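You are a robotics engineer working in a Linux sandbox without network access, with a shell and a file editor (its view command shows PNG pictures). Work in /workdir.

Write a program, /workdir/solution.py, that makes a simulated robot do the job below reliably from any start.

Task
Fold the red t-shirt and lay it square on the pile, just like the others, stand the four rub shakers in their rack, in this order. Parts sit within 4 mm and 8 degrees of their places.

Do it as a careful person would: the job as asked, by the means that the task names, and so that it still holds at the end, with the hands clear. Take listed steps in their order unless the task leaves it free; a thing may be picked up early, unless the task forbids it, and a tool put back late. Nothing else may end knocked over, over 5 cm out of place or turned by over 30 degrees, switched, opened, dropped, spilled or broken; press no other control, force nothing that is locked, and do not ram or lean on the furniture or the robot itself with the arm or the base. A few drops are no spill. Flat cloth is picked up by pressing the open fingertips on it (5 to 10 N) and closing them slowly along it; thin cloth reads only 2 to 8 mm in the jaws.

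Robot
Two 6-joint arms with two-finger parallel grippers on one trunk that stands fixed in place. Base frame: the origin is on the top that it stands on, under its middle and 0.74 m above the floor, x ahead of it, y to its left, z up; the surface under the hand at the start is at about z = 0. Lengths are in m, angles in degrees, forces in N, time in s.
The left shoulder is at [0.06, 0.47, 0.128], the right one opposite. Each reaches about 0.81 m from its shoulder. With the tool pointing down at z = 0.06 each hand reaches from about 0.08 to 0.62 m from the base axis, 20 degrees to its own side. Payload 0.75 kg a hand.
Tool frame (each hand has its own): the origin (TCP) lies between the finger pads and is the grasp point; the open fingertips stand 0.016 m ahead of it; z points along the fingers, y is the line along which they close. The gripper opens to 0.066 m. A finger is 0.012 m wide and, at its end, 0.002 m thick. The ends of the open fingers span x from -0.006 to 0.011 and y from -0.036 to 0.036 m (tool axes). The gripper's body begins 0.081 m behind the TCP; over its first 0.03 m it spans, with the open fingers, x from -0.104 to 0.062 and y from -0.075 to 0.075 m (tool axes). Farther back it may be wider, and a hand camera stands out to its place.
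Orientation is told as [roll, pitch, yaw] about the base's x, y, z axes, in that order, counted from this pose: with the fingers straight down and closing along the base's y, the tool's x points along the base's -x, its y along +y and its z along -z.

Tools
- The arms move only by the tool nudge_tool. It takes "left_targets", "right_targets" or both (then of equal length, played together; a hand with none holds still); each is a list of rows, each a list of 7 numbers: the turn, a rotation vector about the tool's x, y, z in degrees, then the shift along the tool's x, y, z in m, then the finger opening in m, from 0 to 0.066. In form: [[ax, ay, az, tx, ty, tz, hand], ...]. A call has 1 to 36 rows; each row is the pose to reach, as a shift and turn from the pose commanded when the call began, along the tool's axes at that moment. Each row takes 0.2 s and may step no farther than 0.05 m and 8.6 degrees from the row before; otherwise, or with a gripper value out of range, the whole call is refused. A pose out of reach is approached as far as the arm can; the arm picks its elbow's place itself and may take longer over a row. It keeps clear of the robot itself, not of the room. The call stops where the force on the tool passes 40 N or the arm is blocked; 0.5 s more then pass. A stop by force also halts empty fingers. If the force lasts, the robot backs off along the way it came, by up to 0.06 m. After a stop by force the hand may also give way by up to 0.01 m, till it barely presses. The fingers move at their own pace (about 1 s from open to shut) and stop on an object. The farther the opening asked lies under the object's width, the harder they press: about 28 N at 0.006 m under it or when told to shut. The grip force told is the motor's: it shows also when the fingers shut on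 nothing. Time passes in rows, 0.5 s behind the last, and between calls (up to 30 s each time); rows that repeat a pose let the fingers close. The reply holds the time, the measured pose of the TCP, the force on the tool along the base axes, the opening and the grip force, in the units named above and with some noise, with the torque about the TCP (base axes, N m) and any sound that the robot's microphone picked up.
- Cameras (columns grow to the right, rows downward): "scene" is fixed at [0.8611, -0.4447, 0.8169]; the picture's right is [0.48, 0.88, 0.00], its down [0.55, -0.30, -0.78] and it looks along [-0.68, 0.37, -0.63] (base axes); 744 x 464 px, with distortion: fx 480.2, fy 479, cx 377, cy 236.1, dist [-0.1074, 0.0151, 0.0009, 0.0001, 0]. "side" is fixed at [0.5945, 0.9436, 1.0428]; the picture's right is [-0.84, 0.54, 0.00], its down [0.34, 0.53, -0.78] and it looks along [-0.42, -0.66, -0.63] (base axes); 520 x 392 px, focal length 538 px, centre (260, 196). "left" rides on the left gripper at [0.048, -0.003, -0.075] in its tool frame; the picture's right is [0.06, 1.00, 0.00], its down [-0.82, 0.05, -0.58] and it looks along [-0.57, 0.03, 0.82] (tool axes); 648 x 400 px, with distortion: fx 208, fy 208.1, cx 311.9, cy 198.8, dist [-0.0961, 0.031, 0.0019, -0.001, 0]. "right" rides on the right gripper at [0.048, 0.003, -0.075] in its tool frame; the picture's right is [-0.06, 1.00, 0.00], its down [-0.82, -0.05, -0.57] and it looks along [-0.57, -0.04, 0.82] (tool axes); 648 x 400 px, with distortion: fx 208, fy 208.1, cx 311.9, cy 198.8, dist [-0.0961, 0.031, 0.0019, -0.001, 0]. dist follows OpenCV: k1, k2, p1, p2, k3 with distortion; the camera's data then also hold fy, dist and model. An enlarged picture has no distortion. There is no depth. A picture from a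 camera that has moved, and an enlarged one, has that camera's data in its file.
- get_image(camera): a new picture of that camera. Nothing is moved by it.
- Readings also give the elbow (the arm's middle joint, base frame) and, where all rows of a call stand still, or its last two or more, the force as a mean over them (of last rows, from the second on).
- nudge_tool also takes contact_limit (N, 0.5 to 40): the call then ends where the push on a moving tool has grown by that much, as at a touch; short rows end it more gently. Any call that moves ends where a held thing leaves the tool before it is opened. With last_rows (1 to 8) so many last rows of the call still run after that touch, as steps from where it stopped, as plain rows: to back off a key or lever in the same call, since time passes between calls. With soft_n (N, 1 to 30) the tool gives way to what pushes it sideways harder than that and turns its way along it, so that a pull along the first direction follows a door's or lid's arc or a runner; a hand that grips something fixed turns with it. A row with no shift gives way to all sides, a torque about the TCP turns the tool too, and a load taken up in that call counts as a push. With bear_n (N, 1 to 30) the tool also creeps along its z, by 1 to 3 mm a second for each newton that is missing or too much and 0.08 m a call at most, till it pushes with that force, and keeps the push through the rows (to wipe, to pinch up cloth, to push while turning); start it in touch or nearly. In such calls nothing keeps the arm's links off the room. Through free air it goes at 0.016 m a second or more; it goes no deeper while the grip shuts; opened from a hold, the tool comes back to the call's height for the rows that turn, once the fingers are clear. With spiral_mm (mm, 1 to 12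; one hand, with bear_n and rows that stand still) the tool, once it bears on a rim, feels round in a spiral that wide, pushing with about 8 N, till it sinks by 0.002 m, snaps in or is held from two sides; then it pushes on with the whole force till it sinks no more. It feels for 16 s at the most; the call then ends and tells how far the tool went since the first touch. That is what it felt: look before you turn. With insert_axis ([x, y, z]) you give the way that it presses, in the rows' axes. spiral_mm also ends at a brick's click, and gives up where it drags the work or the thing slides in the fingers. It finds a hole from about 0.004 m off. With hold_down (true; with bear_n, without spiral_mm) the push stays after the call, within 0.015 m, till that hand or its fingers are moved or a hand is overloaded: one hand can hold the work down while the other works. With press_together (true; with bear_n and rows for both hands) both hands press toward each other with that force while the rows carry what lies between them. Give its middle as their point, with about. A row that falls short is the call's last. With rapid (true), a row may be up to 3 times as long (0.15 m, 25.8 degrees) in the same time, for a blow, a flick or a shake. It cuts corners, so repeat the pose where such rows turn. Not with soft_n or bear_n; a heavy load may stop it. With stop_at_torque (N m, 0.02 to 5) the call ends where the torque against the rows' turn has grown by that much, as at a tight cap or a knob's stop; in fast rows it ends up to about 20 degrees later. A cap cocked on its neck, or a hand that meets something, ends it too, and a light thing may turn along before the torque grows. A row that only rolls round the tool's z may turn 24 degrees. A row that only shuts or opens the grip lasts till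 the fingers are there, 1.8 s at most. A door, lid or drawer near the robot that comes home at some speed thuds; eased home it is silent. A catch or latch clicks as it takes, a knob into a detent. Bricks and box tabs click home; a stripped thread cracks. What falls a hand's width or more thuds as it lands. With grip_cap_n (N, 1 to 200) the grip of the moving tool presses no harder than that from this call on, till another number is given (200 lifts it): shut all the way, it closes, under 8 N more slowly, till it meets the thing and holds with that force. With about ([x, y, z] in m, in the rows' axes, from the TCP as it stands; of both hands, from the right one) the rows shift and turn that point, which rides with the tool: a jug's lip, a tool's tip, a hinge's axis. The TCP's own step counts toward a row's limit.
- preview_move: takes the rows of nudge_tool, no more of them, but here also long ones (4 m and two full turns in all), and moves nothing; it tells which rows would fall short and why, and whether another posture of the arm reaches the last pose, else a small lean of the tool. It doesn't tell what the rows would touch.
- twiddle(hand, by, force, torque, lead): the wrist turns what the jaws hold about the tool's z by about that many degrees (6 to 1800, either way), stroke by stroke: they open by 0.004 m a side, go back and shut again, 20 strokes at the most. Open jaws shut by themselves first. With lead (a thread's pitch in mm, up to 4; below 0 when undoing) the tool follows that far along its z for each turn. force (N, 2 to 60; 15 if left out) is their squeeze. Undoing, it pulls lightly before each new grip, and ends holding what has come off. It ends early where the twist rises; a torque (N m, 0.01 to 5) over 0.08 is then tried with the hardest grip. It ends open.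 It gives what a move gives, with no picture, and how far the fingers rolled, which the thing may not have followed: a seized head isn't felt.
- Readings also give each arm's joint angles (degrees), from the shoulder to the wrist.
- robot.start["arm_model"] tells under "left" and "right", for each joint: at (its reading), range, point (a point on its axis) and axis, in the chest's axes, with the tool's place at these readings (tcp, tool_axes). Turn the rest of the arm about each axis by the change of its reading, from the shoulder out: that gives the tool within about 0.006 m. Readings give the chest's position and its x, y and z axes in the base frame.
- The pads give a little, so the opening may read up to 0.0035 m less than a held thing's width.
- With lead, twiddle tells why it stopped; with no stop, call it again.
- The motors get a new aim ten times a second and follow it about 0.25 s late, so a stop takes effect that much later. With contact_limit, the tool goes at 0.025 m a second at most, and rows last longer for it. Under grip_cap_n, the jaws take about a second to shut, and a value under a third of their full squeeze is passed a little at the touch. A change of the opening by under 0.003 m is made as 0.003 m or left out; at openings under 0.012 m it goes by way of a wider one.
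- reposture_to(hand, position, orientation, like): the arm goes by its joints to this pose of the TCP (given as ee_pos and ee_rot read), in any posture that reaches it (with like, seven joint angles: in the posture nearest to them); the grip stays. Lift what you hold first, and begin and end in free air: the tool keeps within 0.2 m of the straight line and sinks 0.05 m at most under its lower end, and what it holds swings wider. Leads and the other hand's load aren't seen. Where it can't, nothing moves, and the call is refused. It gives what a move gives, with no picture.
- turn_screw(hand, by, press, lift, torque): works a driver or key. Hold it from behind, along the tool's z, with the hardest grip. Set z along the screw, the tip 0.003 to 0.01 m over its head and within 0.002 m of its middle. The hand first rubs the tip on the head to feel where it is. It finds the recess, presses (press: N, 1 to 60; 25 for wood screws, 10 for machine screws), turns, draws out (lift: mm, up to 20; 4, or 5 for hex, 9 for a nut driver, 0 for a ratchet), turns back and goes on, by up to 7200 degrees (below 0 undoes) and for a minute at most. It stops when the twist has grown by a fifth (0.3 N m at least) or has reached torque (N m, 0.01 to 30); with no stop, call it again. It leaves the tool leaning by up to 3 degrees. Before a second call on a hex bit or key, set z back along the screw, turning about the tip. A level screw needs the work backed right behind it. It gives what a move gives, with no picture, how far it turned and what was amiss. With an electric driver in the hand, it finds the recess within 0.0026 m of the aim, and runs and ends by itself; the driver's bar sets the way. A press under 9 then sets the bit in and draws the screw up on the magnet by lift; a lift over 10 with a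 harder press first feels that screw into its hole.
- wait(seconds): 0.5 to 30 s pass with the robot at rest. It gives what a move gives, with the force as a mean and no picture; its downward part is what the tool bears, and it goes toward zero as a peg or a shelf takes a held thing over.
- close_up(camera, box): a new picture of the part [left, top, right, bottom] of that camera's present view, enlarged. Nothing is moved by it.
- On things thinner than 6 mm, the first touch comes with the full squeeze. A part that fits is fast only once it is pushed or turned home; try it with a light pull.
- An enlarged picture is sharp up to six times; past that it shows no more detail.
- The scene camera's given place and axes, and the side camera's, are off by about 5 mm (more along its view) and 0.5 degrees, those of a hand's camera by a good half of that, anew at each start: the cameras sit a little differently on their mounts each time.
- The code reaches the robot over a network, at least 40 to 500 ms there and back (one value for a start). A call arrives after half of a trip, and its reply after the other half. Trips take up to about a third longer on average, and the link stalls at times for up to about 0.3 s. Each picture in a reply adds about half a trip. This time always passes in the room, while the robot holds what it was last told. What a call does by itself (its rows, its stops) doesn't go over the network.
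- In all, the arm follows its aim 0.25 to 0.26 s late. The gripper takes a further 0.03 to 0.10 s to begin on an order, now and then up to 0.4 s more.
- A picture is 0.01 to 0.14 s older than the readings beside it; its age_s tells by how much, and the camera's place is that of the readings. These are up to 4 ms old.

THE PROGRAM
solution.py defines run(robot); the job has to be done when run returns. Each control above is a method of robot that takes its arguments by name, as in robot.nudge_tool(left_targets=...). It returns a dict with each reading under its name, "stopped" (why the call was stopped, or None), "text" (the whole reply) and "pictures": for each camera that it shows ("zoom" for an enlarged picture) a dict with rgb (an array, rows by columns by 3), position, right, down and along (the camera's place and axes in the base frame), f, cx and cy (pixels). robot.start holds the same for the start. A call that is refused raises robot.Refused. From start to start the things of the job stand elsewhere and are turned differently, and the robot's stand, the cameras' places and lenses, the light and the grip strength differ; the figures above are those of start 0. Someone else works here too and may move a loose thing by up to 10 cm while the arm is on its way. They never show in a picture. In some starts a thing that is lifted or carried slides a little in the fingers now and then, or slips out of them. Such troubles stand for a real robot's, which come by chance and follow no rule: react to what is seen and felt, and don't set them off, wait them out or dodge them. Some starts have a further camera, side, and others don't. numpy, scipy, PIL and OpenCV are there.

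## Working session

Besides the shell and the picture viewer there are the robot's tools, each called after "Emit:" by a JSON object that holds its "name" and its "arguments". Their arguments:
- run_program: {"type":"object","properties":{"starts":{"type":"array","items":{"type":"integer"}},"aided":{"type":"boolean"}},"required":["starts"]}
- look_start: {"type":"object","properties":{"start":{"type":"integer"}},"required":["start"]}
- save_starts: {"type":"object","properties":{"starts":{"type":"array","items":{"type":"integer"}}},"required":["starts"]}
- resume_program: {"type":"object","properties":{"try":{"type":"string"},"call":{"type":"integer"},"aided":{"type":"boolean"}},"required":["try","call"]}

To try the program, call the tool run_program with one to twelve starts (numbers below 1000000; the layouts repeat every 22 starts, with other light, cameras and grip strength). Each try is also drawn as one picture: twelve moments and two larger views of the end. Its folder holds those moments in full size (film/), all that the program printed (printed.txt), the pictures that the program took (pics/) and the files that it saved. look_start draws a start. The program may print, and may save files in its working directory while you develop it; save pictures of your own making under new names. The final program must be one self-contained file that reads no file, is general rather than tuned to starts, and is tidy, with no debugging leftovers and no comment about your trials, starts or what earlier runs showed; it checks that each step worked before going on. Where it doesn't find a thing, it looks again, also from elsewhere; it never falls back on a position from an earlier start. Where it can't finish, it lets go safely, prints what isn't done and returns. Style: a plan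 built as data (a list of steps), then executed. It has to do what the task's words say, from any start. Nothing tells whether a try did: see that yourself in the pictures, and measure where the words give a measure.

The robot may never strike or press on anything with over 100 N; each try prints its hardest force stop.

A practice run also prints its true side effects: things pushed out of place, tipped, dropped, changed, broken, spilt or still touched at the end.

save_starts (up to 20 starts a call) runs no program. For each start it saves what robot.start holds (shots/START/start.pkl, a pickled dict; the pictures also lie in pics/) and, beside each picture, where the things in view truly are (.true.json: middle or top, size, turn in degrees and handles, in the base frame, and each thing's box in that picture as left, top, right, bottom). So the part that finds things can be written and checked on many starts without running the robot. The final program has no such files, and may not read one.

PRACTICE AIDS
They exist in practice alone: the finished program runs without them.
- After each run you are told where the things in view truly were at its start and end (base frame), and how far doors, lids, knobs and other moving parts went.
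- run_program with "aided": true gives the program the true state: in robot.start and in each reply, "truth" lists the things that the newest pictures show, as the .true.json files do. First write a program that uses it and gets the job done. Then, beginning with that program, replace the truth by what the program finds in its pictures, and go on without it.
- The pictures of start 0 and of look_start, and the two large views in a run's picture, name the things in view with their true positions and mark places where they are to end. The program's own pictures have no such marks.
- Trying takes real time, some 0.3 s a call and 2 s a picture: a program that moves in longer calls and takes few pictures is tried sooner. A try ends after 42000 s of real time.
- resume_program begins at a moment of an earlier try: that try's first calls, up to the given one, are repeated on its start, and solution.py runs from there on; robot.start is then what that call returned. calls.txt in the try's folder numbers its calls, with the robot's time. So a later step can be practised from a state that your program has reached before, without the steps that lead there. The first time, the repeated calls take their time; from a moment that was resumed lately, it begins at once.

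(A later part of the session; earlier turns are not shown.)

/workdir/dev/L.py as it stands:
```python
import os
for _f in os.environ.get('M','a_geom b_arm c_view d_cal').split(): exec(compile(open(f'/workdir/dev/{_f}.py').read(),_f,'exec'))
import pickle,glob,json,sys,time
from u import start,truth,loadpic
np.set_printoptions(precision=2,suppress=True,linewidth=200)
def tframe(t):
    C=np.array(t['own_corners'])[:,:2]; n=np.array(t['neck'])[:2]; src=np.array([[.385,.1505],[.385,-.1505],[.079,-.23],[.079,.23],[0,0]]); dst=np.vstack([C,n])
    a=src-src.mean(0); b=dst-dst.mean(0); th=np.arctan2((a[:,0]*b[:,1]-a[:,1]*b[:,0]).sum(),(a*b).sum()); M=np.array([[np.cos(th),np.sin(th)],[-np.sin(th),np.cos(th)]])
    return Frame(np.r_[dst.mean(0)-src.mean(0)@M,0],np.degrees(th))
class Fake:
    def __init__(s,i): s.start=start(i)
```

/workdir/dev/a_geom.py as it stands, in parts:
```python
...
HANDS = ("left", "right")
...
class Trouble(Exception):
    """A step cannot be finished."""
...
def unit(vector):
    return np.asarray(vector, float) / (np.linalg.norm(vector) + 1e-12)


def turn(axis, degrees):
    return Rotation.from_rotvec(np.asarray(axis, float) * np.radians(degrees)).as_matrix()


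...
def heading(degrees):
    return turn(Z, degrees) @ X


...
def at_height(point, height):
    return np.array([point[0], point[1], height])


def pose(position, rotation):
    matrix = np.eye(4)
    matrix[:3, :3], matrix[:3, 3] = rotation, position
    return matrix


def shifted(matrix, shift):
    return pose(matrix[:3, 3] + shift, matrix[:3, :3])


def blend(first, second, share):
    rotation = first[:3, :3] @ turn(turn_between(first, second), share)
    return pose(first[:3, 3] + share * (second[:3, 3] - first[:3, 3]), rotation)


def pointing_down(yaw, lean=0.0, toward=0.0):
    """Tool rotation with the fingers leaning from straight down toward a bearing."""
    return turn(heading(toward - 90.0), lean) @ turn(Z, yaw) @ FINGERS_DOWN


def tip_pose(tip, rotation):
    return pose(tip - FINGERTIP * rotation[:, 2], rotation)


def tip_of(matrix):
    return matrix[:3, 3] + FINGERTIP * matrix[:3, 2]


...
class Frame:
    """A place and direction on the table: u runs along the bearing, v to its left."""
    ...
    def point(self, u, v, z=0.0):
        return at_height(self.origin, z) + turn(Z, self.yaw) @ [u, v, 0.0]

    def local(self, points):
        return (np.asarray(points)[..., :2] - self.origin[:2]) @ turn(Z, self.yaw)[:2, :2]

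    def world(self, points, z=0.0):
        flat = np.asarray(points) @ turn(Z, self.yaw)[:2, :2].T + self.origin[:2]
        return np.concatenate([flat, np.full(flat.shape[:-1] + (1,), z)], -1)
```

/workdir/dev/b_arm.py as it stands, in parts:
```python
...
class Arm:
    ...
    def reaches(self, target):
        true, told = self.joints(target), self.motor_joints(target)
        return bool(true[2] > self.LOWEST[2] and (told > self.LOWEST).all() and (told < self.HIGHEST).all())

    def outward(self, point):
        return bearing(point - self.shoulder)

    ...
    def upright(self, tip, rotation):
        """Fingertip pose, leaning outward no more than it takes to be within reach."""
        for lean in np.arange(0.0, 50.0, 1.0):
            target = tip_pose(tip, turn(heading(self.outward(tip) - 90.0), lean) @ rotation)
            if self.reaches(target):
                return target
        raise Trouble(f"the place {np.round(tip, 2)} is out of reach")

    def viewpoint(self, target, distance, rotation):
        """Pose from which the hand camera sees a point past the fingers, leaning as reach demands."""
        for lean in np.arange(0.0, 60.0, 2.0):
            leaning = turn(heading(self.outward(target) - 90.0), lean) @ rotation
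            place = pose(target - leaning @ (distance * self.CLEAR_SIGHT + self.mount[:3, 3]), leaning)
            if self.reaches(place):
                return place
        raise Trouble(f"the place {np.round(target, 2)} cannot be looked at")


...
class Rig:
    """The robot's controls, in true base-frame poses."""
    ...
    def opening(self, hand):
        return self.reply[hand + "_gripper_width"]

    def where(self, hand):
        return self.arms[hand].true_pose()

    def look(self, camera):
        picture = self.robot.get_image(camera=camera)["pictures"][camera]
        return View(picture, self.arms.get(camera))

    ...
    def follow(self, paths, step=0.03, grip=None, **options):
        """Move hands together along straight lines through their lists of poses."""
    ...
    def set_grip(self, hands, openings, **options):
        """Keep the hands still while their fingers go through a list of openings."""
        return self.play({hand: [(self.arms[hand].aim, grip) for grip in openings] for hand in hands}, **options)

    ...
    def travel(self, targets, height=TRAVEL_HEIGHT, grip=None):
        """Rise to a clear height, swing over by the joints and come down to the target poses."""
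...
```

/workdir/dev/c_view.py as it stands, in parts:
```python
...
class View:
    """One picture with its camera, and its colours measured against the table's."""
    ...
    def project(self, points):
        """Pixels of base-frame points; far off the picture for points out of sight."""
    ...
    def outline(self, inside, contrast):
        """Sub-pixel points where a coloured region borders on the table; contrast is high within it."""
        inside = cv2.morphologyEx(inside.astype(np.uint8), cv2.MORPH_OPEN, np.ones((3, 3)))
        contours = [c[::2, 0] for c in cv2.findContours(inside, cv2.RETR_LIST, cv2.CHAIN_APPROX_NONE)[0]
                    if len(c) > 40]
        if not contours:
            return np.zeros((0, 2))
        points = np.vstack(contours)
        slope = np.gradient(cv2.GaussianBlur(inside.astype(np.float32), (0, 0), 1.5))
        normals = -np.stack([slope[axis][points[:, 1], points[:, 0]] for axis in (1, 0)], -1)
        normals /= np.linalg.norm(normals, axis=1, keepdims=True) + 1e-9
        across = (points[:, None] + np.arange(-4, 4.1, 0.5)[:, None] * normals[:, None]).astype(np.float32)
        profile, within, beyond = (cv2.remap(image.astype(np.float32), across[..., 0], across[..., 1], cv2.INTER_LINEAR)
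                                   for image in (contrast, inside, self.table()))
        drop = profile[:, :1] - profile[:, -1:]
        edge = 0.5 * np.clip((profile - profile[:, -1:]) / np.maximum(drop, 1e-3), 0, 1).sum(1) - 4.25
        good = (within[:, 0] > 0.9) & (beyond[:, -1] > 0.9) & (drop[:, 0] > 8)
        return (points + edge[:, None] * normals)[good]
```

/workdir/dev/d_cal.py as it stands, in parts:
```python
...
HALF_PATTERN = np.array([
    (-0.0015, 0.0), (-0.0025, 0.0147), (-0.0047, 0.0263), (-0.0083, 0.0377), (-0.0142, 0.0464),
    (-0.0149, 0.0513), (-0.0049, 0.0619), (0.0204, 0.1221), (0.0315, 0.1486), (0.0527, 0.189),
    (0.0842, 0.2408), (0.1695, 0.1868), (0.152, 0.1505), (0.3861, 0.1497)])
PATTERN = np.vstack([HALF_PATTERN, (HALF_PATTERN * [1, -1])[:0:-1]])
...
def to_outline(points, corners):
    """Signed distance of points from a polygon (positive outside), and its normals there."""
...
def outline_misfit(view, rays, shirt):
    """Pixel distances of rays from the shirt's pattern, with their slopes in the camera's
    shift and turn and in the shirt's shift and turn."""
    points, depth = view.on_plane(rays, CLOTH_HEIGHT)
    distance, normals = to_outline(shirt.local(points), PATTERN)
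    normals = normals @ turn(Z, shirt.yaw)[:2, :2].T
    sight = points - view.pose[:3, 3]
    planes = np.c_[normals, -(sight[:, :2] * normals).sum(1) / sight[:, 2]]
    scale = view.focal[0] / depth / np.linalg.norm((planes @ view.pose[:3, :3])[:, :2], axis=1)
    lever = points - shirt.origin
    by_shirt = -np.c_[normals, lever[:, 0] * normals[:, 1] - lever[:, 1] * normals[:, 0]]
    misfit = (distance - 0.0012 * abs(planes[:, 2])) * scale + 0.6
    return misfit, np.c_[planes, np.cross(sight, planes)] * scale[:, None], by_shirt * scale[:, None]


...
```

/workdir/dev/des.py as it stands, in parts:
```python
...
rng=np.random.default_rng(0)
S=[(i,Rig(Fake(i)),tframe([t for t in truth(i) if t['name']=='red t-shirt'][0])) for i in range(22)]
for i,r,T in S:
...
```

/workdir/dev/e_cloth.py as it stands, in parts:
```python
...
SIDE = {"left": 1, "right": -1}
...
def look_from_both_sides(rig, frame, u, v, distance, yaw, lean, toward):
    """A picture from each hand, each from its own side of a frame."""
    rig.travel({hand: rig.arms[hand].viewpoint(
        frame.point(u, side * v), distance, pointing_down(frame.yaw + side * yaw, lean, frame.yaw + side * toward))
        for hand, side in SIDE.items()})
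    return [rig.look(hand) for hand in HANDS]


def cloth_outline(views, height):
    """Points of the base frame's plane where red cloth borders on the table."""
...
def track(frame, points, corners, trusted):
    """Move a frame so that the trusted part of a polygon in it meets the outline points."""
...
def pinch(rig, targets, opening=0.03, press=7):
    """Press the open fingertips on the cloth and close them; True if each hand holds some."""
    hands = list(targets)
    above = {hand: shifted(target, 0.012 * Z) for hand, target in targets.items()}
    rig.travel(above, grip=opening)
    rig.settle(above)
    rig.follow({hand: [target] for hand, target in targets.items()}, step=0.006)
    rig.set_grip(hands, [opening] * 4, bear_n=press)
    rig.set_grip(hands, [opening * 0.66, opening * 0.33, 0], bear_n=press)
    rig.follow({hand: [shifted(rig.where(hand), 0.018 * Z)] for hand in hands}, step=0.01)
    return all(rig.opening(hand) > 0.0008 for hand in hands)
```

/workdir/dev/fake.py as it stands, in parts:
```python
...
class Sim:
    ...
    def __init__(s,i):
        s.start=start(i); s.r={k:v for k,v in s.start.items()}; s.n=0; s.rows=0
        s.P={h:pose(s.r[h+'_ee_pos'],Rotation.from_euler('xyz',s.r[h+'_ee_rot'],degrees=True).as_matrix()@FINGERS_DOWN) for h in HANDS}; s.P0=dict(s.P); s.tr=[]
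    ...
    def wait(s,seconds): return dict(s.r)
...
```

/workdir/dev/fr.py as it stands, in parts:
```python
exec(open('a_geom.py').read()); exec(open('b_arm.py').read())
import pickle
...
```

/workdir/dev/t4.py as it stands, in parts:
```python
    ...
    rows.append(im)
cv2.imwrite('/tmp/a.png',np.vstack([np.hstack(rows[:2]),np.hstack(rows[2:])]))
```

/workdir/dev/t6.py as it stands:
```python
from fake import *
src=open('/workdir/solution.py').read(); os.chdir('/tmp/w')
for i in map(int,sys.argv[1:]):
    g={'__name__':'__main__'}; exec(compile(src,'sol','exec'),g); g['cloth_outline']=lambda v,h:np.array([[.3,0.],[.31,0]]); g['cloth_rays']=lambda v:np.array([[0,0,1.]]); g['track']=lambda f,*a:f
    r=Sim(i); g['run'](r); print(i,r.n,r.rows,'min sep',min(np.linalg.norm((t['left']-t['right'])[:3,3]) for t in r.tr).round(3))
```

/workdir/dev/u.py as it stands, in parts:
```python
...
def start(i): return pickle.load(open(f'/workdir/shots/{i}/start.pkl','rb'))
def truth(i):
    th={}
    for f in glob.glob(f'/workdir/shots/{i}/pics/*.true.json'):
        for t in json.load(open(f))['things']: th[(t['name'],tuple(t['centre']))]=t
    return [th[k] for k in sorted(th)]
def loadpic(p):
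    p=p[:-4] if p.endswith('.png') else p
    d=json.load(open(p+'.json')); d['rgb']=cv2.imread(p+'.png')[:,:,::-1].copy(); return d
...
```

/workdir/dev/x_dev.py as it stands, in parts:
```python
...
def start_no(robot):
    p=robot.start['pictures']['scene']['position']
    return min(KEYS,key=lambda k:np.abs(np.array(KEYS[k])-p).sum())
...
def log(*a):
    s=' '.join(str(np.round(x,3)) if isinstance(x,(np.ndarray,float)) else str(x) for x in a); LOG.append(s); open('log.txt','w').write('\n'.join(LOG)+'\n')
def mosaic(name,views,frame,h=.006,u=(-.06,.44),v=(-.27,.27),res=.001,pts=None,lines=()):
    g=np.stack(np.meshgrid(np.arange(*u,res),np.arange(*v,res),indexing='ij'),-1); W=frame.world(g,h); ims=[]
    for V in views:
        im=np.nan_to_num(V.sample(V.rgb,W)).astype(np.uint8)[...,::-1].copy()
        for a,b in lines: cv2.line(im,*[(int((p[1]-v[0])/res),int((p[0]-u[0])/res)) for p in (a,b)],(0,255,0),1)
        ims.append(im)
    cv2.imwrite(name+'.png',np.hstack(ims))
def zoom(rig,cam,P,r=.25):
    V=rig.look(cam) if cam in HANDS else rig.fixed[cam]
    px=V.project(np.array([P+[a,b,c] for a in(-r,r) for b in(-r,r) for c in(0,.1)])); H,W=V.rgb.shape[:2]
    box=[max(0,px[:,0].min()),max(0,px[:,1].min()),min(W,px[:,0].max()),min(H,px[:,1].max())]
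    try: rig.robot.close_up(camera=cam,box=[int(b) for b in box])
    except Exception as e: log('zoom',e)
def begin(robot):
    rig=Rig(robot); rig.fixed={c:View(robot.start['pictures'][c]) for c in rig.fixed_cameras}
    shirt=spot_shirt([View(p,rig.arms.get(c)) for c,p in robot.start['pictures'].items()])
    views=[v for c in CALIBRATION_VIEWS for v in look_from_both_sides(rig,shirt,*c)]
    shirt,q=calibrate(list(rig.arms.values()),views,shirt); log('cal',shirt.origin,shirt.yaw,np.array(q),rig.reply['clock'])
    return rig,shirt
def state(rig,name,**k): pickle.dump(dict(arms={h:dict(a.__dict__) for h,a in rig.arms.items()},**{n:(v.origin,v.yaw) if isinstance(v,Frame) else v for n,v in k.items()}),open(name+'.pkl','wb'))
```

```bash
cd /workdir/runs; for n in 2 7 13 14 21 4 20 22 24 28 29 33; do echo "== $n"; grep -v '^cal' 007_start$n/log.txt | cut -c1-110 | tr '\n' ';' | sed 's/  */ /g'; echo; done; python3 - <<'E'
import cv2,numpy as np
ims=[]
for n in (2,7,13,14,21,4,20,22,24,28,29,33):
    im=cv2.imread(f'/workdir/runs/007_start{n}/m1.png'); w=im.shape[1]//2
    im=np.hstack([im[:,w+120:w+270],im[:,270:420]]); cv2.putText(im,str(n),(3,20),0,.7,(0,255,255),2); ims.append(im)
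cv2.imwrite('/tmp/a.png',np.vstack([np.hstack(ims[:6]),np.hstack(ims[6:])]))
E
```

```text
== 2
2 ((0.121, 0.205), 32, 0.012, 0.9, 0.03);left pinch True 0.002 [0.121 0.207] 0.015 28.5;end 0.002 [ 0.137 -0.024] 0.027 32.4;moved [0.001 0.011] -2.395;fold 1 [0.066 0.076 0.081 0.093 0.104];right pinch True 0.003 [ 0.122 -0.204] 0.019 50.0;end 0.003 [0.133 0.023] 0.026 54.0;moved [-0.004 0.002] 2.157;fold 1 [0.052 0.072 0.072 0.084 0.094];fold -1 [-0.081 -0.08 -0.093 -0.135 -0.126];
== 7
7 ((0.121, 0.205), 32, 0.028, 0.9, 0.03);left pinch True 0.004 [0.119 0.202] 0.014 37.5;end 0.004 [ 0.154 -0.023] 0.028 41.5;moved [-0.001 0.01 ] -1.735;fold 1 [0.058 0.068 0.084 0.1 0.119];right pinch True 0.003 [ 0.124 -0.206] 0.016 60.5;end 0.003 [0.149 0.025] 0.024 64.5;moved [-0.003 0.001] 2.927;fold 1 [0.047 0.06 0.075 0.09 0.109];fold -1 [-0.075 -0.078 -0.095 -0.11 -0.128];
== 13
13 ((0.15, 0.187), 32, 0, 0.9, 0.03);left pinch True 0.003 [0.15 0.186] 0.016 43.8;end 0.003 [ 0.15 -0.006] 0.026 47.9;moved [0.002 0.013] -2.629;fold 1 [0.063 0.063 0.073 0.08 0.117];right pinch True 0.004 [ 0.15 -0.189] 0.015 75.2;end 0.003 [0.152 0.008] 0.027 79.3;moved [-0.005 0.007] 3.49;fold 1 [0.048 0.047 0.057 0.063 0.103];fold -1 [-0.093 -0.099 -0.096 -0.104 -0.144];
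== 14
14 ((0.15, 0.187), 32, 0.015, 0.9, 0.03);left pinch True 0.003 [0.148 0.185] 0.015 30.9;end 0.003 [ 0.167 -0.006] 0.029 34.8;moved [0.001 0.012] -2.486;fold 1 [0.053 0.063 0.076 0.092 0.109];right pinch True 0.003 [ 0.149 -0.188] 0.019 52.0;end 0.003 [0.166 0.005] 0.025 55.8;moved [-0.003 0.011] 3.466;fold 1 [0.031 0.043 0.055 0.07 0.086];fold -1 [-0.086 -0.089 -0.104 -0.119 -0.134];
== 21
21 ((0.15, 0.187), 0, 0.0, 0.9, 0.03);left pinch True 0.003 [0.151 0.187] 0.016 37.7;end 0.003 [ 0.149 -0.006] 0.029 41.6;moved [0.002 0.016] -1.959;fold 1 [0.071 0.064 0.071 0.074 0.095];right pinch True 0.003 [ 0.149 -0.187] 0.018 61.4;end 0.003 [0.153 0.006] 0.026 65.3;moved [-0.007 0.002] 1.811;fold 1 [0.06 0.054 0.06 0.062 0.082];fold -1 [-0.083 -0.086 -0.089 -0.097 -0.128];
== 4
4 ((0.097, 0.22), 32, 0.035, 0.9, 0.03);left pinch True 0.002 [0.097 0.219] 0.02 32.0;end 0.002 [ 0.135 -0.039] 0.023 36.6;moved [0. 0.01] -2.274;fold 1 [0.058 0.069 0.086 0.105 0.123];right pinch True 0.004 [ 0.099 -0.218] 0.019 60.4;end 0.004 [0.133 0.038] 0.027 65.0;moved [-0.002 -0.009] 1.515;fold 1 [0.06 0.074 0.091 0.108 0.127];fold -1 [-0.067 -0.073 -0.088 -0.102 -0.116];
== 20
20 ((0.121, 0.205), 32, 0.02, 0.6, 0.03);left pinch True 0.004 [0.122 0.205] 0.017 34.8;end 0.004 [ 0.145 -0.024] 0.026 38.8;moved [0.001 0.009] -1.718;fold 1 [0.063 0.069 0.081 0.095 0.109];right pinch True 0.003 [ 0.121 -0.206] 0.019 59.1;end 0.003 [0.142 0.024] 0.025 63.1;moved [-0.001 -0.008] 2.342;fold 1 [0.064 0.075 0.083 0.097 0.11 ];fold -1 [-0.068 -0.074 -0.087 -0.1 -0.115];
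== 22
22 ((0.15, 0.187), 32, 0.008, 0.6, 0.03);left pinch True 0.003 [0.147 0.184] 0.016 33.2;end 0.003 [ 0.161 -0.006] 0.028 36.2;moved [0.001 0.012] -1.997;fold 1 [0.057 0.065 0.077 0.089 0.101];right pinch True 0.004 [ 0.149 -0.184] 0.015 59.7;end 0.004 [0.163 0.003] 0.026 62.8;moved [-0.003 0.008] 3.056;fold 1 [0.045 0.053 0.062 0.073 0.083];fold -1 [-0.079 -0.087 -0.103 -0.117 -0.132];
== 24
24 ((0.121, 0.205), 0, 0.02, 0.8, 0.02);left pinch False 0.0 [0.122 0.205] 0.015 29.4;end 0.0 [ 0.143 -0.025] 0.028 33.2;moved [0. 0.01] -1.583;fold 1 [0.136 nan 0.141 0.141 0.142];right pinch False 0.0 [ 0.121 -0.204] 0.019 51.6;end 0.0 [0.143 0.024] 0.025 55.5;moved [ 0.001 -0.001] 3.094;fold 1 [0.125 nan 0.137 0.135 0.132];fold -1 [-0.147 nan -0.155 -0.157 -0.159];
== 28
28 ((0.15, 0.187), 32, 0.008, 0.8, 0.02);left pinch True 0.002 [0.153 0.185] 0.017 33.5;end 0.002 [ 0.158 -0.006] 0.025 36.8;moved [0.002 0.011] -2.214;fold 1 [0.061 0.067 0.078 0.09 0.101];right pinch True 0.002 [ 0.149 -0.187] 0.015 56.5;end 0.002 [0.16 0.006] 0.028 59.9;moved [-0.003 0.004] 2.129;fold 1 [0.052 0.059 0.068 0.079 0.09 ];fold -1 [-0.077 -0.085 -0.095 -0.106 -0.117];
== 29
29 ((0.158, 0.176), 60, 0.008, 0.8, 0.025);left pinch True 0.003 [0.155 0.176] 0.013 32.0;end 0.003 [0.169 0.007] 0.028 35.1;moved [0.001 0.006] -1.158;fold 1 [0.079 0.093 0.086 0.1 0.114];right pinch True 0.002 [ 0.159 -0.176] 0.016 52.4;end 0.002 [ 0.165 -0.006] 0.026 55.5;moved [-0.001 0.005] 3.44;fold 1 [0.074 0.088 0.078 0.088 0.098];fold -1 [-0.076 -0.085 -0.096 -0.111 -0.125];
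== 33
33 ((0.18, 0.141), 0, 0, 0.9, 0.025);left pinch True 0.002 [0.181 0.14 ] 0.013 35.0;end 0.002 [0.183 0.039] 0.028 37.2;moved [0.002 0.018] -1.179;fold 1 [0.092 0.115 0.077 0.099 0.099];right pinch True 0.004 [ 0.177 -0.141] 0.01 59.9;end 0.004 [ 0.182 -0.039] 0.03 62.2;moved [-0.01 0.021] 2.638;fold 1 [0.062 0.091 0.073 0.064 0.089];fold -1 [-0.116 -0.146 -0.129 -0.146 -0.133];
```

View /tmp/a.png

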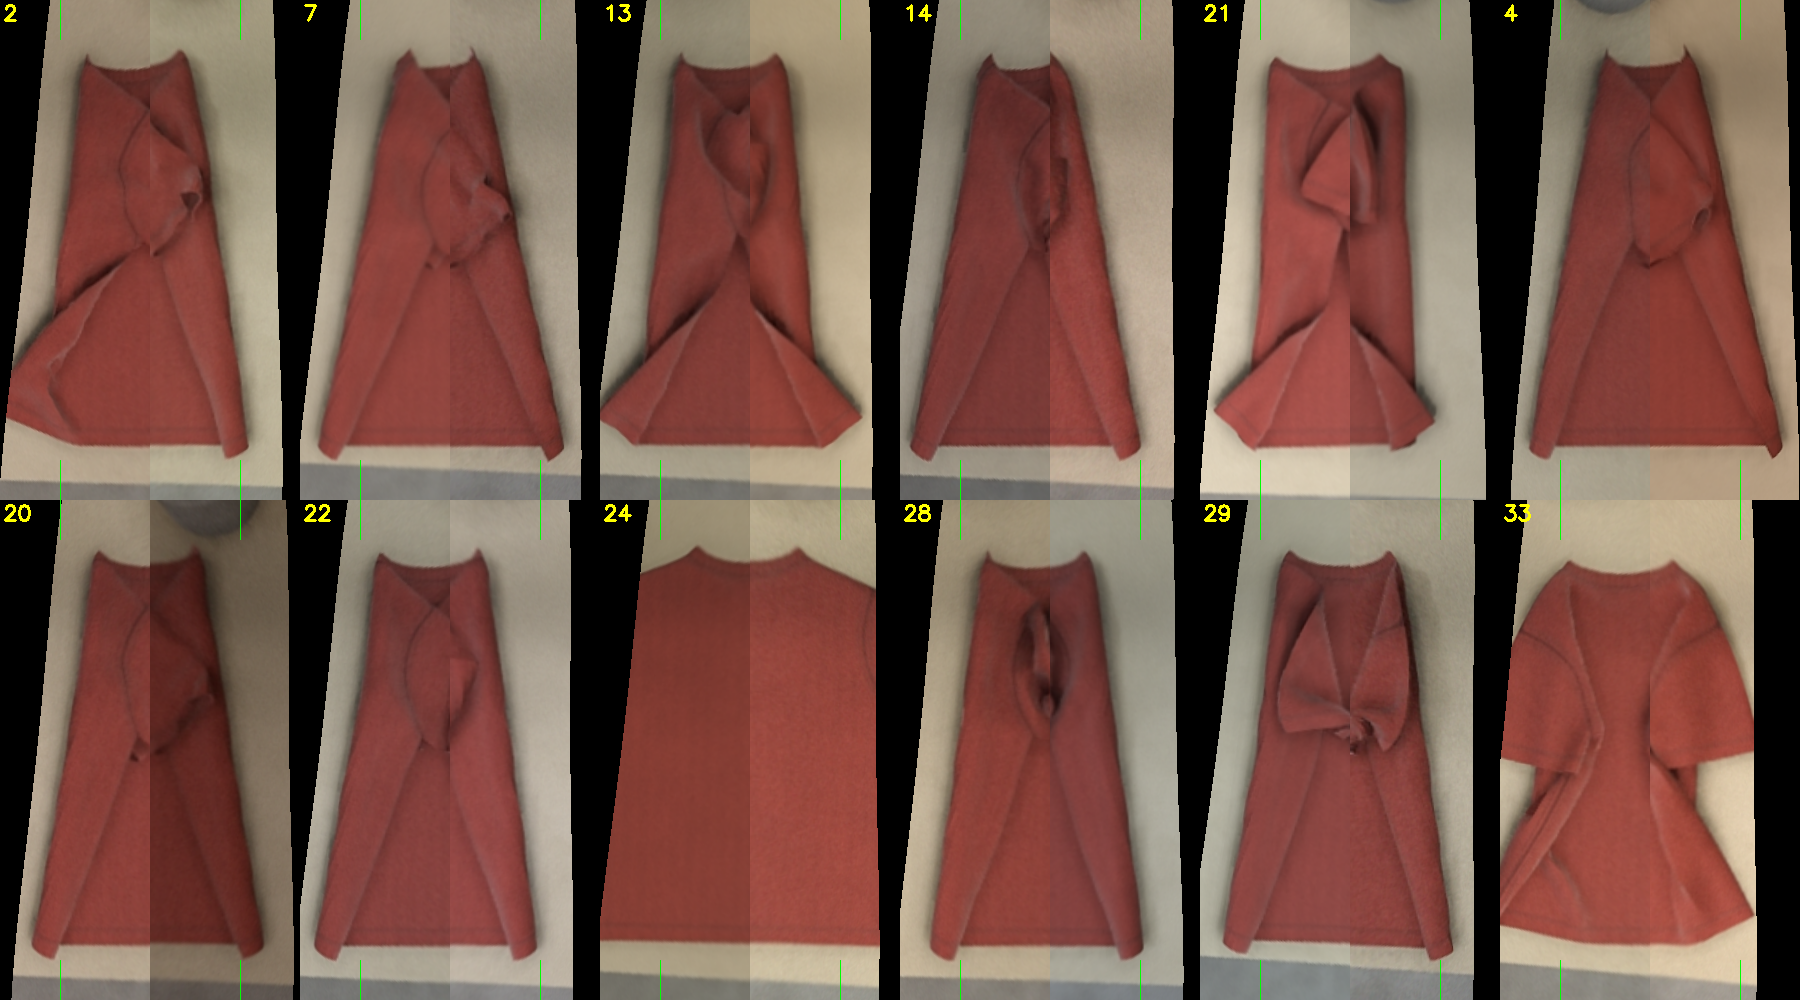

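```bash
cd /workdir/dev; grep -h '^cal' ../runs/007_start*/log.txt | head -12; ls ../runs/007_start24/pics | tr '\n' ' ' | sed 's/[0-9a-z_]*.json//g;s/[0-9a-z_]*.true//g'; cat > t7.py <<'E'
from L import *
run=sys.argv[1]; i=int(run.split('start')[1]); r=Rig(Fake(i)); st=pickle.load(open(f'/workdir/runs/{run}/s0.pkl','rb')); T=tframe([t for t in truth(i) if t['name']=='red t-shirt'][0])
for h in HANDS: r.arms[h].__dict__.update(st['arms'][h]); print(np.degrees(r.arms[h].error[:10]),r.arms[h].error[10:13]*1000)
fs=[f for f in sorted(glob.glob(f'/workdir/runs/{run}/pics/*.png')) if ('left' in f or 'right' in f) and '/000' not in f]; ims=[]
o=[float(x) for x in open(f'/workdir/runs/{run}/log.txt').readline().replace('[',' ').replace(']',' ').split()[1:5]]; F=Frame(np.array(o[:3]),o[3]); print(o,T)
for f in fs[:14]:
    V=View(loadpic(f),r.arms['left' if 'left' in f else 'right']); im=V.rgb[...,::-1].copy()
    ed=np.vstack([np.linspace(a,b,8) for a,b in zip(PATTERN,np.roll(PATTERN,-1,0))])
    for p in V.project(F.world(ed,.003)): cv2.circle(im,tuple(int(round(x)) for x in p),1,(0,255,0),-1)
    ims.append(im[:260,100:550])
ims+=[ims[0]*0]*2
cv2.imwrite('/tmp/a.png',np.vstack([np.hstack(ims[k:k+4]) for k in range(0,16,4)]))
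E
M="a_geom b_arm c_view d_cal e_cloth" python3 t7.py 007_start24
```

```text
cal [0.121 0.044 0.   ] 2.412 [0.795 0.965] 25.7
cal [ 0.123 -0.057  0.   ] 2.446 [0.927 0.984] 19.0
cal [ 0.118 -0.058  0.   ] 1.833 [0.991 0.981] 18.6
cal [ 0.08  -0.058  0.   ] 1.372 [0.96  0.984] 22.2
cal [ 0.121 -0.056  0.   ] 2.766 [0.93  0.935] 20.6
cal [ 0.122 -0.056  0.   ] 1.149 [0.954 0.976] 20.7
cal [ 0.116 -0.059  0.   ] 1.69 [0.997 0.999] 19.9
cal [0.124 0.043 0.   ] 2.76 [0.998 0.983] 21.3
cal [ 0.137 -0.057  0.   ] 1.159 [0.988 0.946] 20.6
cal [0.146 0.03  0.   ] 3.872 [0.999 0.957] 19.6
cal [0.102 0.035 0.   ] 2.46 [0.942 0.976] 20.4
cal [ 0.137 -0.056  0.   ] 1.153 [0.993 0.935] 20.0
 000_left.png  000_right.png  000_scene.png  000_side.png  003_left.png  004_right.png  006_left.png  007_right.png  010_left.png  011_right.png  013_left.png  014_right.png  016_left.png  017_right.png  020_left.png  021_right.png  030_zoom.png  035_left.png  036_right.png  037_zoom.png  046_zoom.png  052_left.png  053_right.png  054_zoom.png [ 0.07  0.63 -0.25 -1.48  1.34 -0.94 -0.03  0.   -0.15  0.16] [-0.92 -1.71  0.43]
[ 0.99  0.02 -0.12 -3.04  2.37  3.03  0.    0.    0.57  0.09] [ 0.23 -0.11 -1.06]
[0.116, -0.059, 0.0, 1.69] Frame(origin=array([ 0.13, -0.06,  0.  ]), yaw=np.float64(1.9759700792904458))
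```

View /tmp/a.png

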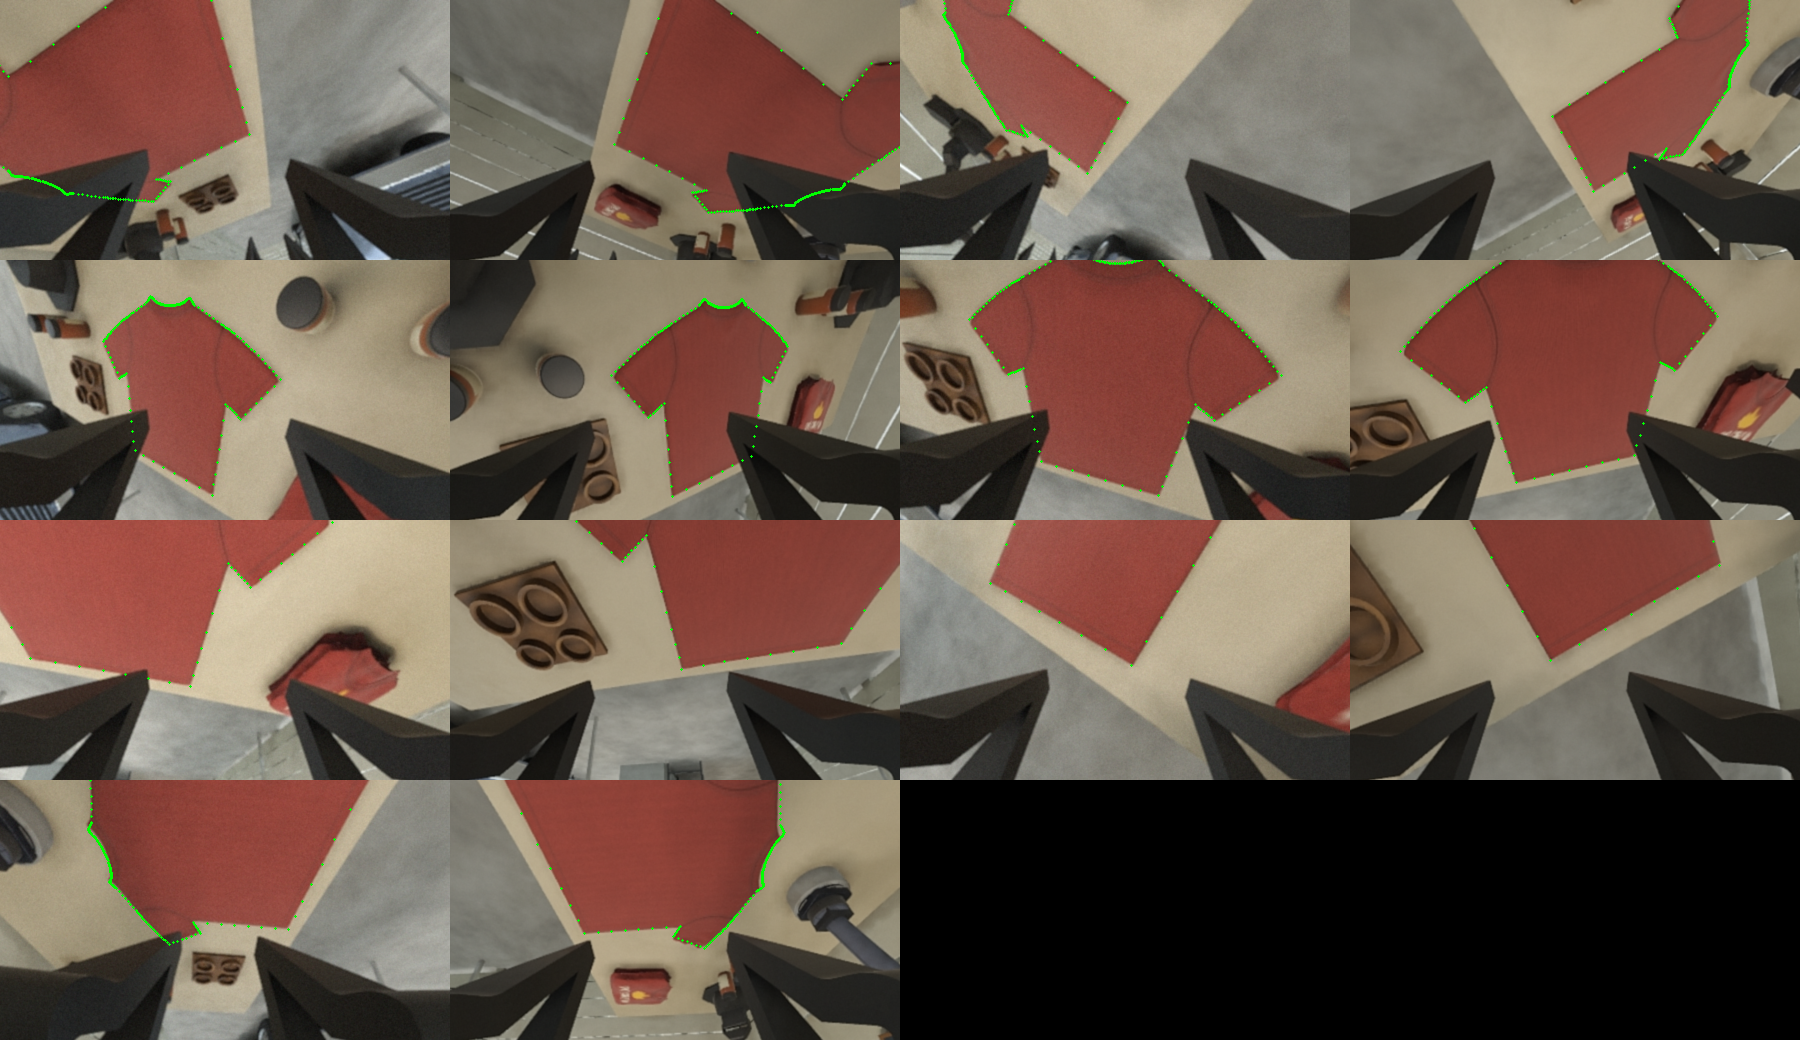

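```bash
cd /workdir/dev; cat >> t7.py <<'E'
Vs=[View(loadpic(f),r.arms['left' if 'left' in f else 'right']) for f in fs[12:14]]
im=np.full((600,1400,3),255,np.uint8); Tt=lambda p:tuple(int(x) for x in (p[::-1]+[.35,.1])*1000)
for k,V in enumerate(Vs):
    L=F.local(cloth_outline([V],.005)); d=to_outline(L,PATTERN)[0]; print(len(L),np.percentile(d,[5,25,50,75,95])*1000)
    for p in L: cv2.circle(im,Tt(p),1,[(0,0,255),(255,0,0)][k],-1)
cv2.polylines(im,[np.array([Tt(p) for p in PATTERN])],True,(0,160,0)); cv2.imwrite('/tmp/a.png',im[:,:700])
pts=cloth_outline(Vs,.005); G=track(F,pts,PATTERN,lambda p:(p[:,1]<.04)&(p[:,1]>-.28)&(p[:,0]<.45)); print(F.local(G.point(.19,0))*1000,G.yaw-F.yaw,st['shirt'])
E
M="a_geom b_arm c_view d_cal e_cloth" python3 t7.py 007_start24 | tail -3
```

```text
210 [-8.31 -6.02 -3.24 -0.83  1.13]
260 [ -6.77  -4.51  -1.84   0.22 178.58]
[190.37   9.84] -1.5828704063809211 (array([ 0.12, -0.04,  0.  ]), np.float64(0.10711966790801497))
```

View /tmp/a.png

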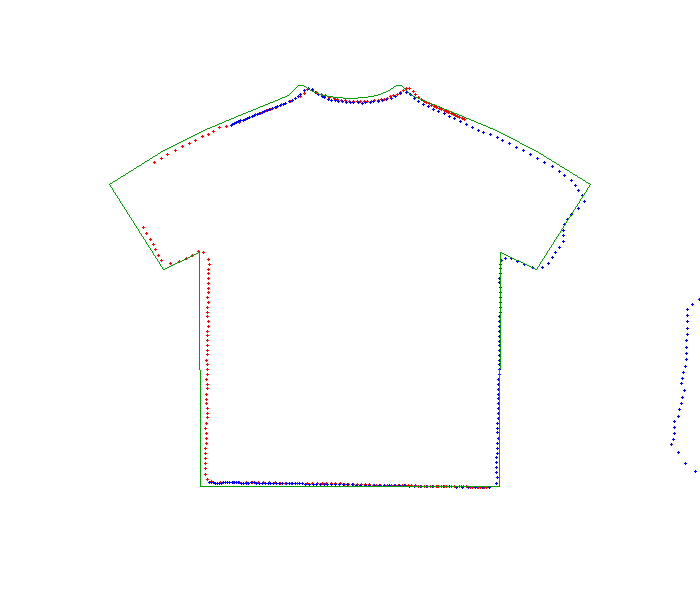

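```bash
cd /workdir/dev
python3 - <<'E'
s=open('c_view.py').read()
s=s.replace(".sum(1) - 4.25",".sum(1) - 3.65"); open('c_view.py','w').write(s)
s=open('d_cal.py').read()
s=s.replace("* scale + 0.6","* scale"); open('d_cal.py','w').write(s)
s=open('b_arm.py').read()
s=s.replace('''    def viewpoint(''','''    def level_jaws(self, tip, rotation):
        """Fingertip pose within reach, leaning only about the line along which the fingers close."""
        way = np.sign(np.cross(rotation[:, 1], rotation[:, 2]) @ heading(self.outward(tip)))
        for lean in np.arange(0.0, 50.0, 1.0):
            target = tip_pose(tip, rotation @ turn(Y, way * lean))
            if self.reaches(target) and self.reaches(shifted(target, 0.02 * Z)):
                return target
        raise Trouble(f"the place {np.round(tip, 2)} is out of reach")

    def viewpoint(''')
open('b_arm.py','w').write(s)
s=open('e_cloth.py').read()
s=s.replace('''    rig.set_grip(hands, [opening] * 4, bear_n=press)
    rig.set_grip(hands, [opening * 0.66, opening * 0.33, 0], bear_n=press)
''','''    bearing_down = dict(bear_n=press, insert_axis=(-targets[hands[0]][2, :3]).tolist())
    rig.set_grip(hands, [opening] * 4, **bearing_down)
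    rig.set_grip(hands, [opening * 0.66, opening * 0.33, 0], **bearing_down)
''')
open('e_cloth.py','w').write(s)
E
cat > x2.py <<'E'
MID,UP=(.121,.205),(.103,.216)
# u1, ch, sleeve pt, du, k, half, carry lean, carry opening
VAR={2:(.17,.01,MID,0,.7,'hem2',0,.05),7:(.24,.01,MID,0,.7,'col2',0,.05),13:(.17,.02,UP,0,.7,'hem2',25,.05),14:(.24,.02,UP,-.008,.7,'col2',35,.05),
     21:(.17,.02,MID,-.008,.7,'hem1',0,.035),28:(.20,.015,UP,.004,.9,'col2',50,.045),22:(.20,.015,MID,.004,.5,'col2',20,.06),29:(.20,.0,UP,0,.5,'hem2',0,.06)}
def edge(L,axis,at,band,reach=.05):
    m=(abs(L[:,axis]-at)<reach)&(L[:,1-axis]>band[0])&(L[:,1-axis]<band[1]); return float(np.median(L[m,axis])) if m.sum()>2 else at
def tipl(rig,h,f): t=tip_of(rig.where(h)); return np.r_[f.local(t),t[2]]
def over(rig,f,moves,k,zend,look=None):
    "moves: hand->(from,to,R0,R1)"
    paths={}
    for h,(a,b,R0,R1) in moves.items():
        a,b=np.array(a),np.array(b); d=np.linalg.norm(b-a)/2
        paths[h]=[rig.arms[h].upright(f.point(*(a+t*(b-a)),.012+(zend-.012)*t+max(k*d-.006,.012)*(1-abs(2*t-1))),blend(pose(Z,R0),pose(Z,R1),t)[:3,:3]) for t in (.25,.5,.75,1)]
    ok=rig.follow(paths,step=.02); log(' end',ok,[(rig.opening(h),tipl(rig,h,f).round(3).tolist()) for h in moves],'' if ok else rig.reply['text'][:300])
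    if look: look()
    rig.set_grip(list(moves),[.03]); P={}
    for h,(a,b,R0,R1) in moves.items():
        e=paths[h][-1]; t=tip_of(e)+f.world(unit(np.array(b)-a)*.015)-f.point(0,0); P[h]=[rig.arms[h].upright(t,e[:3,:3]),rig.arms[h].upright(t+.06*Z,e[:3,:3])]
    rig.follow(P,step=.02)
def grab(rig,f,T,op):
    ok=pinch(rig,T,op); log('pinch',ok,[(h[0],rig.opening(h),tipl(rig,h,f).round(3).tolist()) for h in T],rig.reply['clock'])
def both(rig,f,u=.19): return look_from_both_sides(rig,f,u,0.0,.42,-90,25,-90)
def park(rig,f,h): s=SIDE[h]; rig.travel({h:rig.arms[h].viewpoint(f.point(.19,0),.42,pointing_down(f.yaw-s*90,25,f.yaw-s*90))})
def run(robot):
    n=start_no(robot); tr=robot.start['truth']; rig,shirt=begin(robot); log(n,VAR[n]); u1,ch,(su,sv),du,k,half,cl,cop=VAR[n]; F=.09
    t=[t for t in tr if t['name']=='red t-shirt'][0]; off=shirt.point(.18,0)-at_height(t['centre'],0)
    t=max([t for t in tr if t['name'].startswith('folded')],key=lambda t:t['centre'][2]); pile=Frame(at_height(t['centre'],0)+off,t['yaw']-90)
    poly=PATTERN; G=[((-.06,y),(-.02,y)) for y in(-.09,.09)]+[((.4,y),(.44,y)) for y in(-.09,.09)]
    park(rig,shirt,'right')
    for i,hand in enumerate(HANDS):
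        s=SIDE[hand]; arm=rig.arms[hand]; R=lambda a:pointing_down(shirt.yaw+s*a)
        p=np.array([.372,.140]); A=np.array([.386,F+ch/2]); w=unit(np.array([u1,.15])-A); q=A+2*((p-A)@w)*w-(p-A)
        grab(rig,shirt,{hand:arm.level_jaws(shirt.point(p[0],s*p[1],.004),R(-15))},.03)
        over(rig,shirt,{hand:(p*[1,s],q*[1,s],R(-15),R(-15))},.8,.018)
        views=both(rig,shirt); old=shirt; shirt=track(shirt,cloth_outline(views,.004),poly,lambda p:((p[:,1]*s<.05)|(p[:,0]<.15))&(abs(p[:,1])<.27)&(p[:,0]<.45))
        log('moved',old.local(shirt.point(.19,0))-[.19,0],shirt.yaw-old.yaw); mosaic('h%d'%i,views,shirt,lines=G)
        grab(rig,shirt,{hand:arm.level_jaws(shirt.point(su,s*sv,.004),R(-32))},.03)
        over(rig,shirt,{hand:((su,s*sv),(su+du,s*(2*F-sv+.03)),R(-32),R(32))},k,.022)
        views=both(rig,shirt); pts=cloth_outline(views,.005); old=shirt
        shirt=track(shirt,pts,poly,lambda p:(p[:,1]*s<.06)&(abs(p[:,1])<.27)&(p[:,0]<.45))
        log('moved',old.local(shirt.point(.19,0))-[.19,0],shirt.yaw-old.yaw); L=shirt.local(pts); U=(.04,.12,.2,.28,.36)
        f=[edge(L,1,s*.1,(u-.015,u+.015),.06) for u in U]; log('fold',s,np.array(f))
        if i==0: poly=np.vstack([HALF_PATTERN[:7],[(.008,f[0])],np.c_[U,f],[(.386,f[-1])],PATTERN[14:]])
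        mosaic('m%d'%i,views,shirt,lines=G); state(rig,'s%d'%i,shirt=shirt,pile=pile)
    zoom(rig,'scene',shirt.point(.18,0),.2)
    hem=edge(L,0,.386,(-.03,.03)); E={s:(edge(L,1,s*.09,(.02,.06)),edge(L,1,s*.09,(.33,.38))) for s in(1,-1)}; log('strip',hem,E)
    R={h:pointing_down(shirt.yaw-s*90,28,shirt.yaw-s*90) for h,s in SIDE.items()}
    if half=='hem1': M={'left':((hem-.011,0),(.035,0),pointing_down(shirt.yaw-90),pointing_down(shirt.yaw-90))}; op=.03
    elif half=='hem2': M={h:((hem-.013,E[s][1]-s*.022),(.035,E[s][1]-s*.022),R[h],R[h]) for h,s in SIDE.items()}; op=.036
    else: M={h:((.018,E[s][0]-s*.02),(hem-.03,E[s][0]-s*.02),R[h],R[h]) for h,s in SIDE.items()}; op=.04
    grab(rig,shirt,{h:rig.arms[h].level_jaws(shirt.point(*m[0],.012),m[2]) for h,m in M.items()},op)
    over(rig,shirt,M,.8,.028,lambda:zoom(rig,'scene',shirt.point(.18,0),.2))
    col=half=='col2'; views=both(rig,shirt,.29 if col else .1); mosaic('m2',views,shirt,h=.012,lines=G); zoom(rig,'scene',shirt.point(.18,0),.2); state(rig,'s2',shirt=shirt,pile=pile)
    L=shirt.local(cloth_outline(views,.012)); nose=edge(L,0,.19,(-.05,.05)); w=1 if col else -1; b=sorted((nose+w*.02,nose+w*.08)); vl,vr=edge(L,1,.09,b),edge(L,1,-.09,b); tail=edge(L,0,nose+w*.2,(-.08,.08)); log('pack',nose,tail,vl,vr)
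    arm=rig.arms['left']; mid=(vl+vr)/2; tow=shirt.yaw+(0 if col else 180)
    R0=pointing_down(shirt.yaw-90,cl,tow); tip=shirt.point(nose+w*(cop/2*np.cos(np.radians(cl))-.006),mid,max(.025,.003+cop/2*np.sin(np.radians(cl))))
    grab(rig,shirt,{'left':arm.level_jaws(tip,R0)},cop)
    Rv=pointing_down(shirt.yaw-90); rig.follow({'left':[arm.upright(shirt.point(nose+w*a,mid,z),Rv) for a,z in((.04,.10),(.12,.2),(.14,.27),(.14,.33))]},step=.02)
    log('held',rig.opening('left')); zoom(rig,'scene',tip_of(rig.where('left'))-.2*Z,.2)
    rig.travel({'left':arm.upright(pile.point(-.11,0,.33),pointing_down(pile.yaw+90))},height=.33); rig.wait(1); log('held',rig.opening('left')); zoom(rig,'scene',pile.point(0,0,.1),.2)
    P=[arm.upright(pile.point(a,0,z),pointing_down(pile.yaw+90,l,pile.yaw+180)) for a,z,l in((-.11,.27,0),(-.07,.235,0),(0,.18,10),(.06,.125,25),(.09,.09,35))]
    rig.follow({'left':P},step=.015); log('laid',rig.opening('left'),tipl(rig,'left',pile)); zoom(rig,'scene',pile.point(0,0,.05),.17)
    rig.set_grip(['left'],[.04]); rig.follow({'left':[shifted(P[-1],pile.point(.02,0,.015)-pile.point(0,0)),arm.upright(pile.point(.11,0,.17),P[-1][:3,:3])]},step=.015)
    rig.travel({'left':arm.viewpoint(pile.point(0,0,.08),.36,pointing_down(pile.yaw))}); mosaic('m3',[rig.look('left')],pile,h=.075,u=(-.25,.25)); zoom(rig,'scene',pile.point(0,0,.0),.17)
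E
./mk a_geom.py b_arm.py c_view.py d_cal.py e_cloth.py x_dev.py x2.py; sed -i "s/s.r={k:v for k,v in s.start.items()}/s.start['truth']=truth(i); s.r={k:v for k,v in s.start.items()}/" fake.py
python3 -W ignore t6.py 2 7 13 14 21 28 22 29 2>&1 | tail -12 && tail -12 /tmp/w/log.txt
```

```text
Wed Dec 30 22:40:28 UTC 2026
2 82 523 min sep 0.138
Traceback (most recent call last):
  File "/workdir/dev/t6.py", line 5, in <module>
    r=Sim(i); g['run'](r); print(i,r.n,r.rows,'min sep',min(np.linalg.norm((t['left']-t['right'])[:3,3]) for t in r.tr).round(3))
              ~~~~~~~~^^^
  File "sol", line 724, in run
  File "sol", line 205, in upright
Trouble: the place [ 0.47 -0.04  0.33] is out of reach
pinch True [('r', 0.003, [0.374, -0.145, 0.022])] 75.1
 end True [(0.003, [0.341, -0.067, 0.01])] 
moved [ 0. -0.] 0.0
pinch True [('r', 0.003, [0.118, -0.204, 0.022])] 95.3
 end True [(0.003, [0.118, -0.005, 0.016])] 
moved [ 0. -0.] 0.0
fold -1 [-0.1 -0.1 -0.1 -0.1 -0.1]
strip 0.386 {1: (0.09, 0.09), -1: (-0.09, -0.09)}
pinch True [('l', 0.003, [0.014, 0.071, 0.03]), ('r', 0.003, [0.014, -0.07, 0.03])] 117.5
 end True [(0.003, [0.361, 0.076, 0.024]), (0.003, [0.36, -0.076, 0.024])] 
pack 0.19 0.39 0.09 -0.09
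pinch True [('l', 0.003, [0.211, -0.003, 0.048])] 138.1
```

```bash
cd /workdir/dev; python3 - <<'E'
s=open('x2.py').read()
s=s.replace("for a,z in((.04,.10),(.12,.2),(.14,.27),(.14,.33))]}","for a,z in((.03,.10),(.06,.18))]+[arm.upright(shirt.point(nose+w*.04,mid+b,z),Rv) for b,z in((.03,.26),(.08,.33))]}")
open('x2.py','w').write(s)
E
./mk a_geom.py b_arm.py c_view.py d_cal.py e_cloth.py x_dev.py x2.py; python3 -W ignore t6.py 2 7 13 14 21 28 22 29 2>&1 | tail -12 && tail -4 /tmp/w/log.txt
```

```text
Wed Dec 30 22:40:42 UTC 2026
2 82 523 min sep 0.138
7 82 520 min sep 0.142
13 82 534 min sep 0.138
14 82 536 min sep 0.142
21 82 525 min sep 0.161
28 82 540 min sep 0.142
22 82 524 min sep 0.142
29 82 523 min sep 0.139
pinch True [('l', 0.003, [0.162, -0.003, 0.051])] 138.9
held 0.003
held 0.003
laid 0.003 [ 0.09 -0.    0.09]
```

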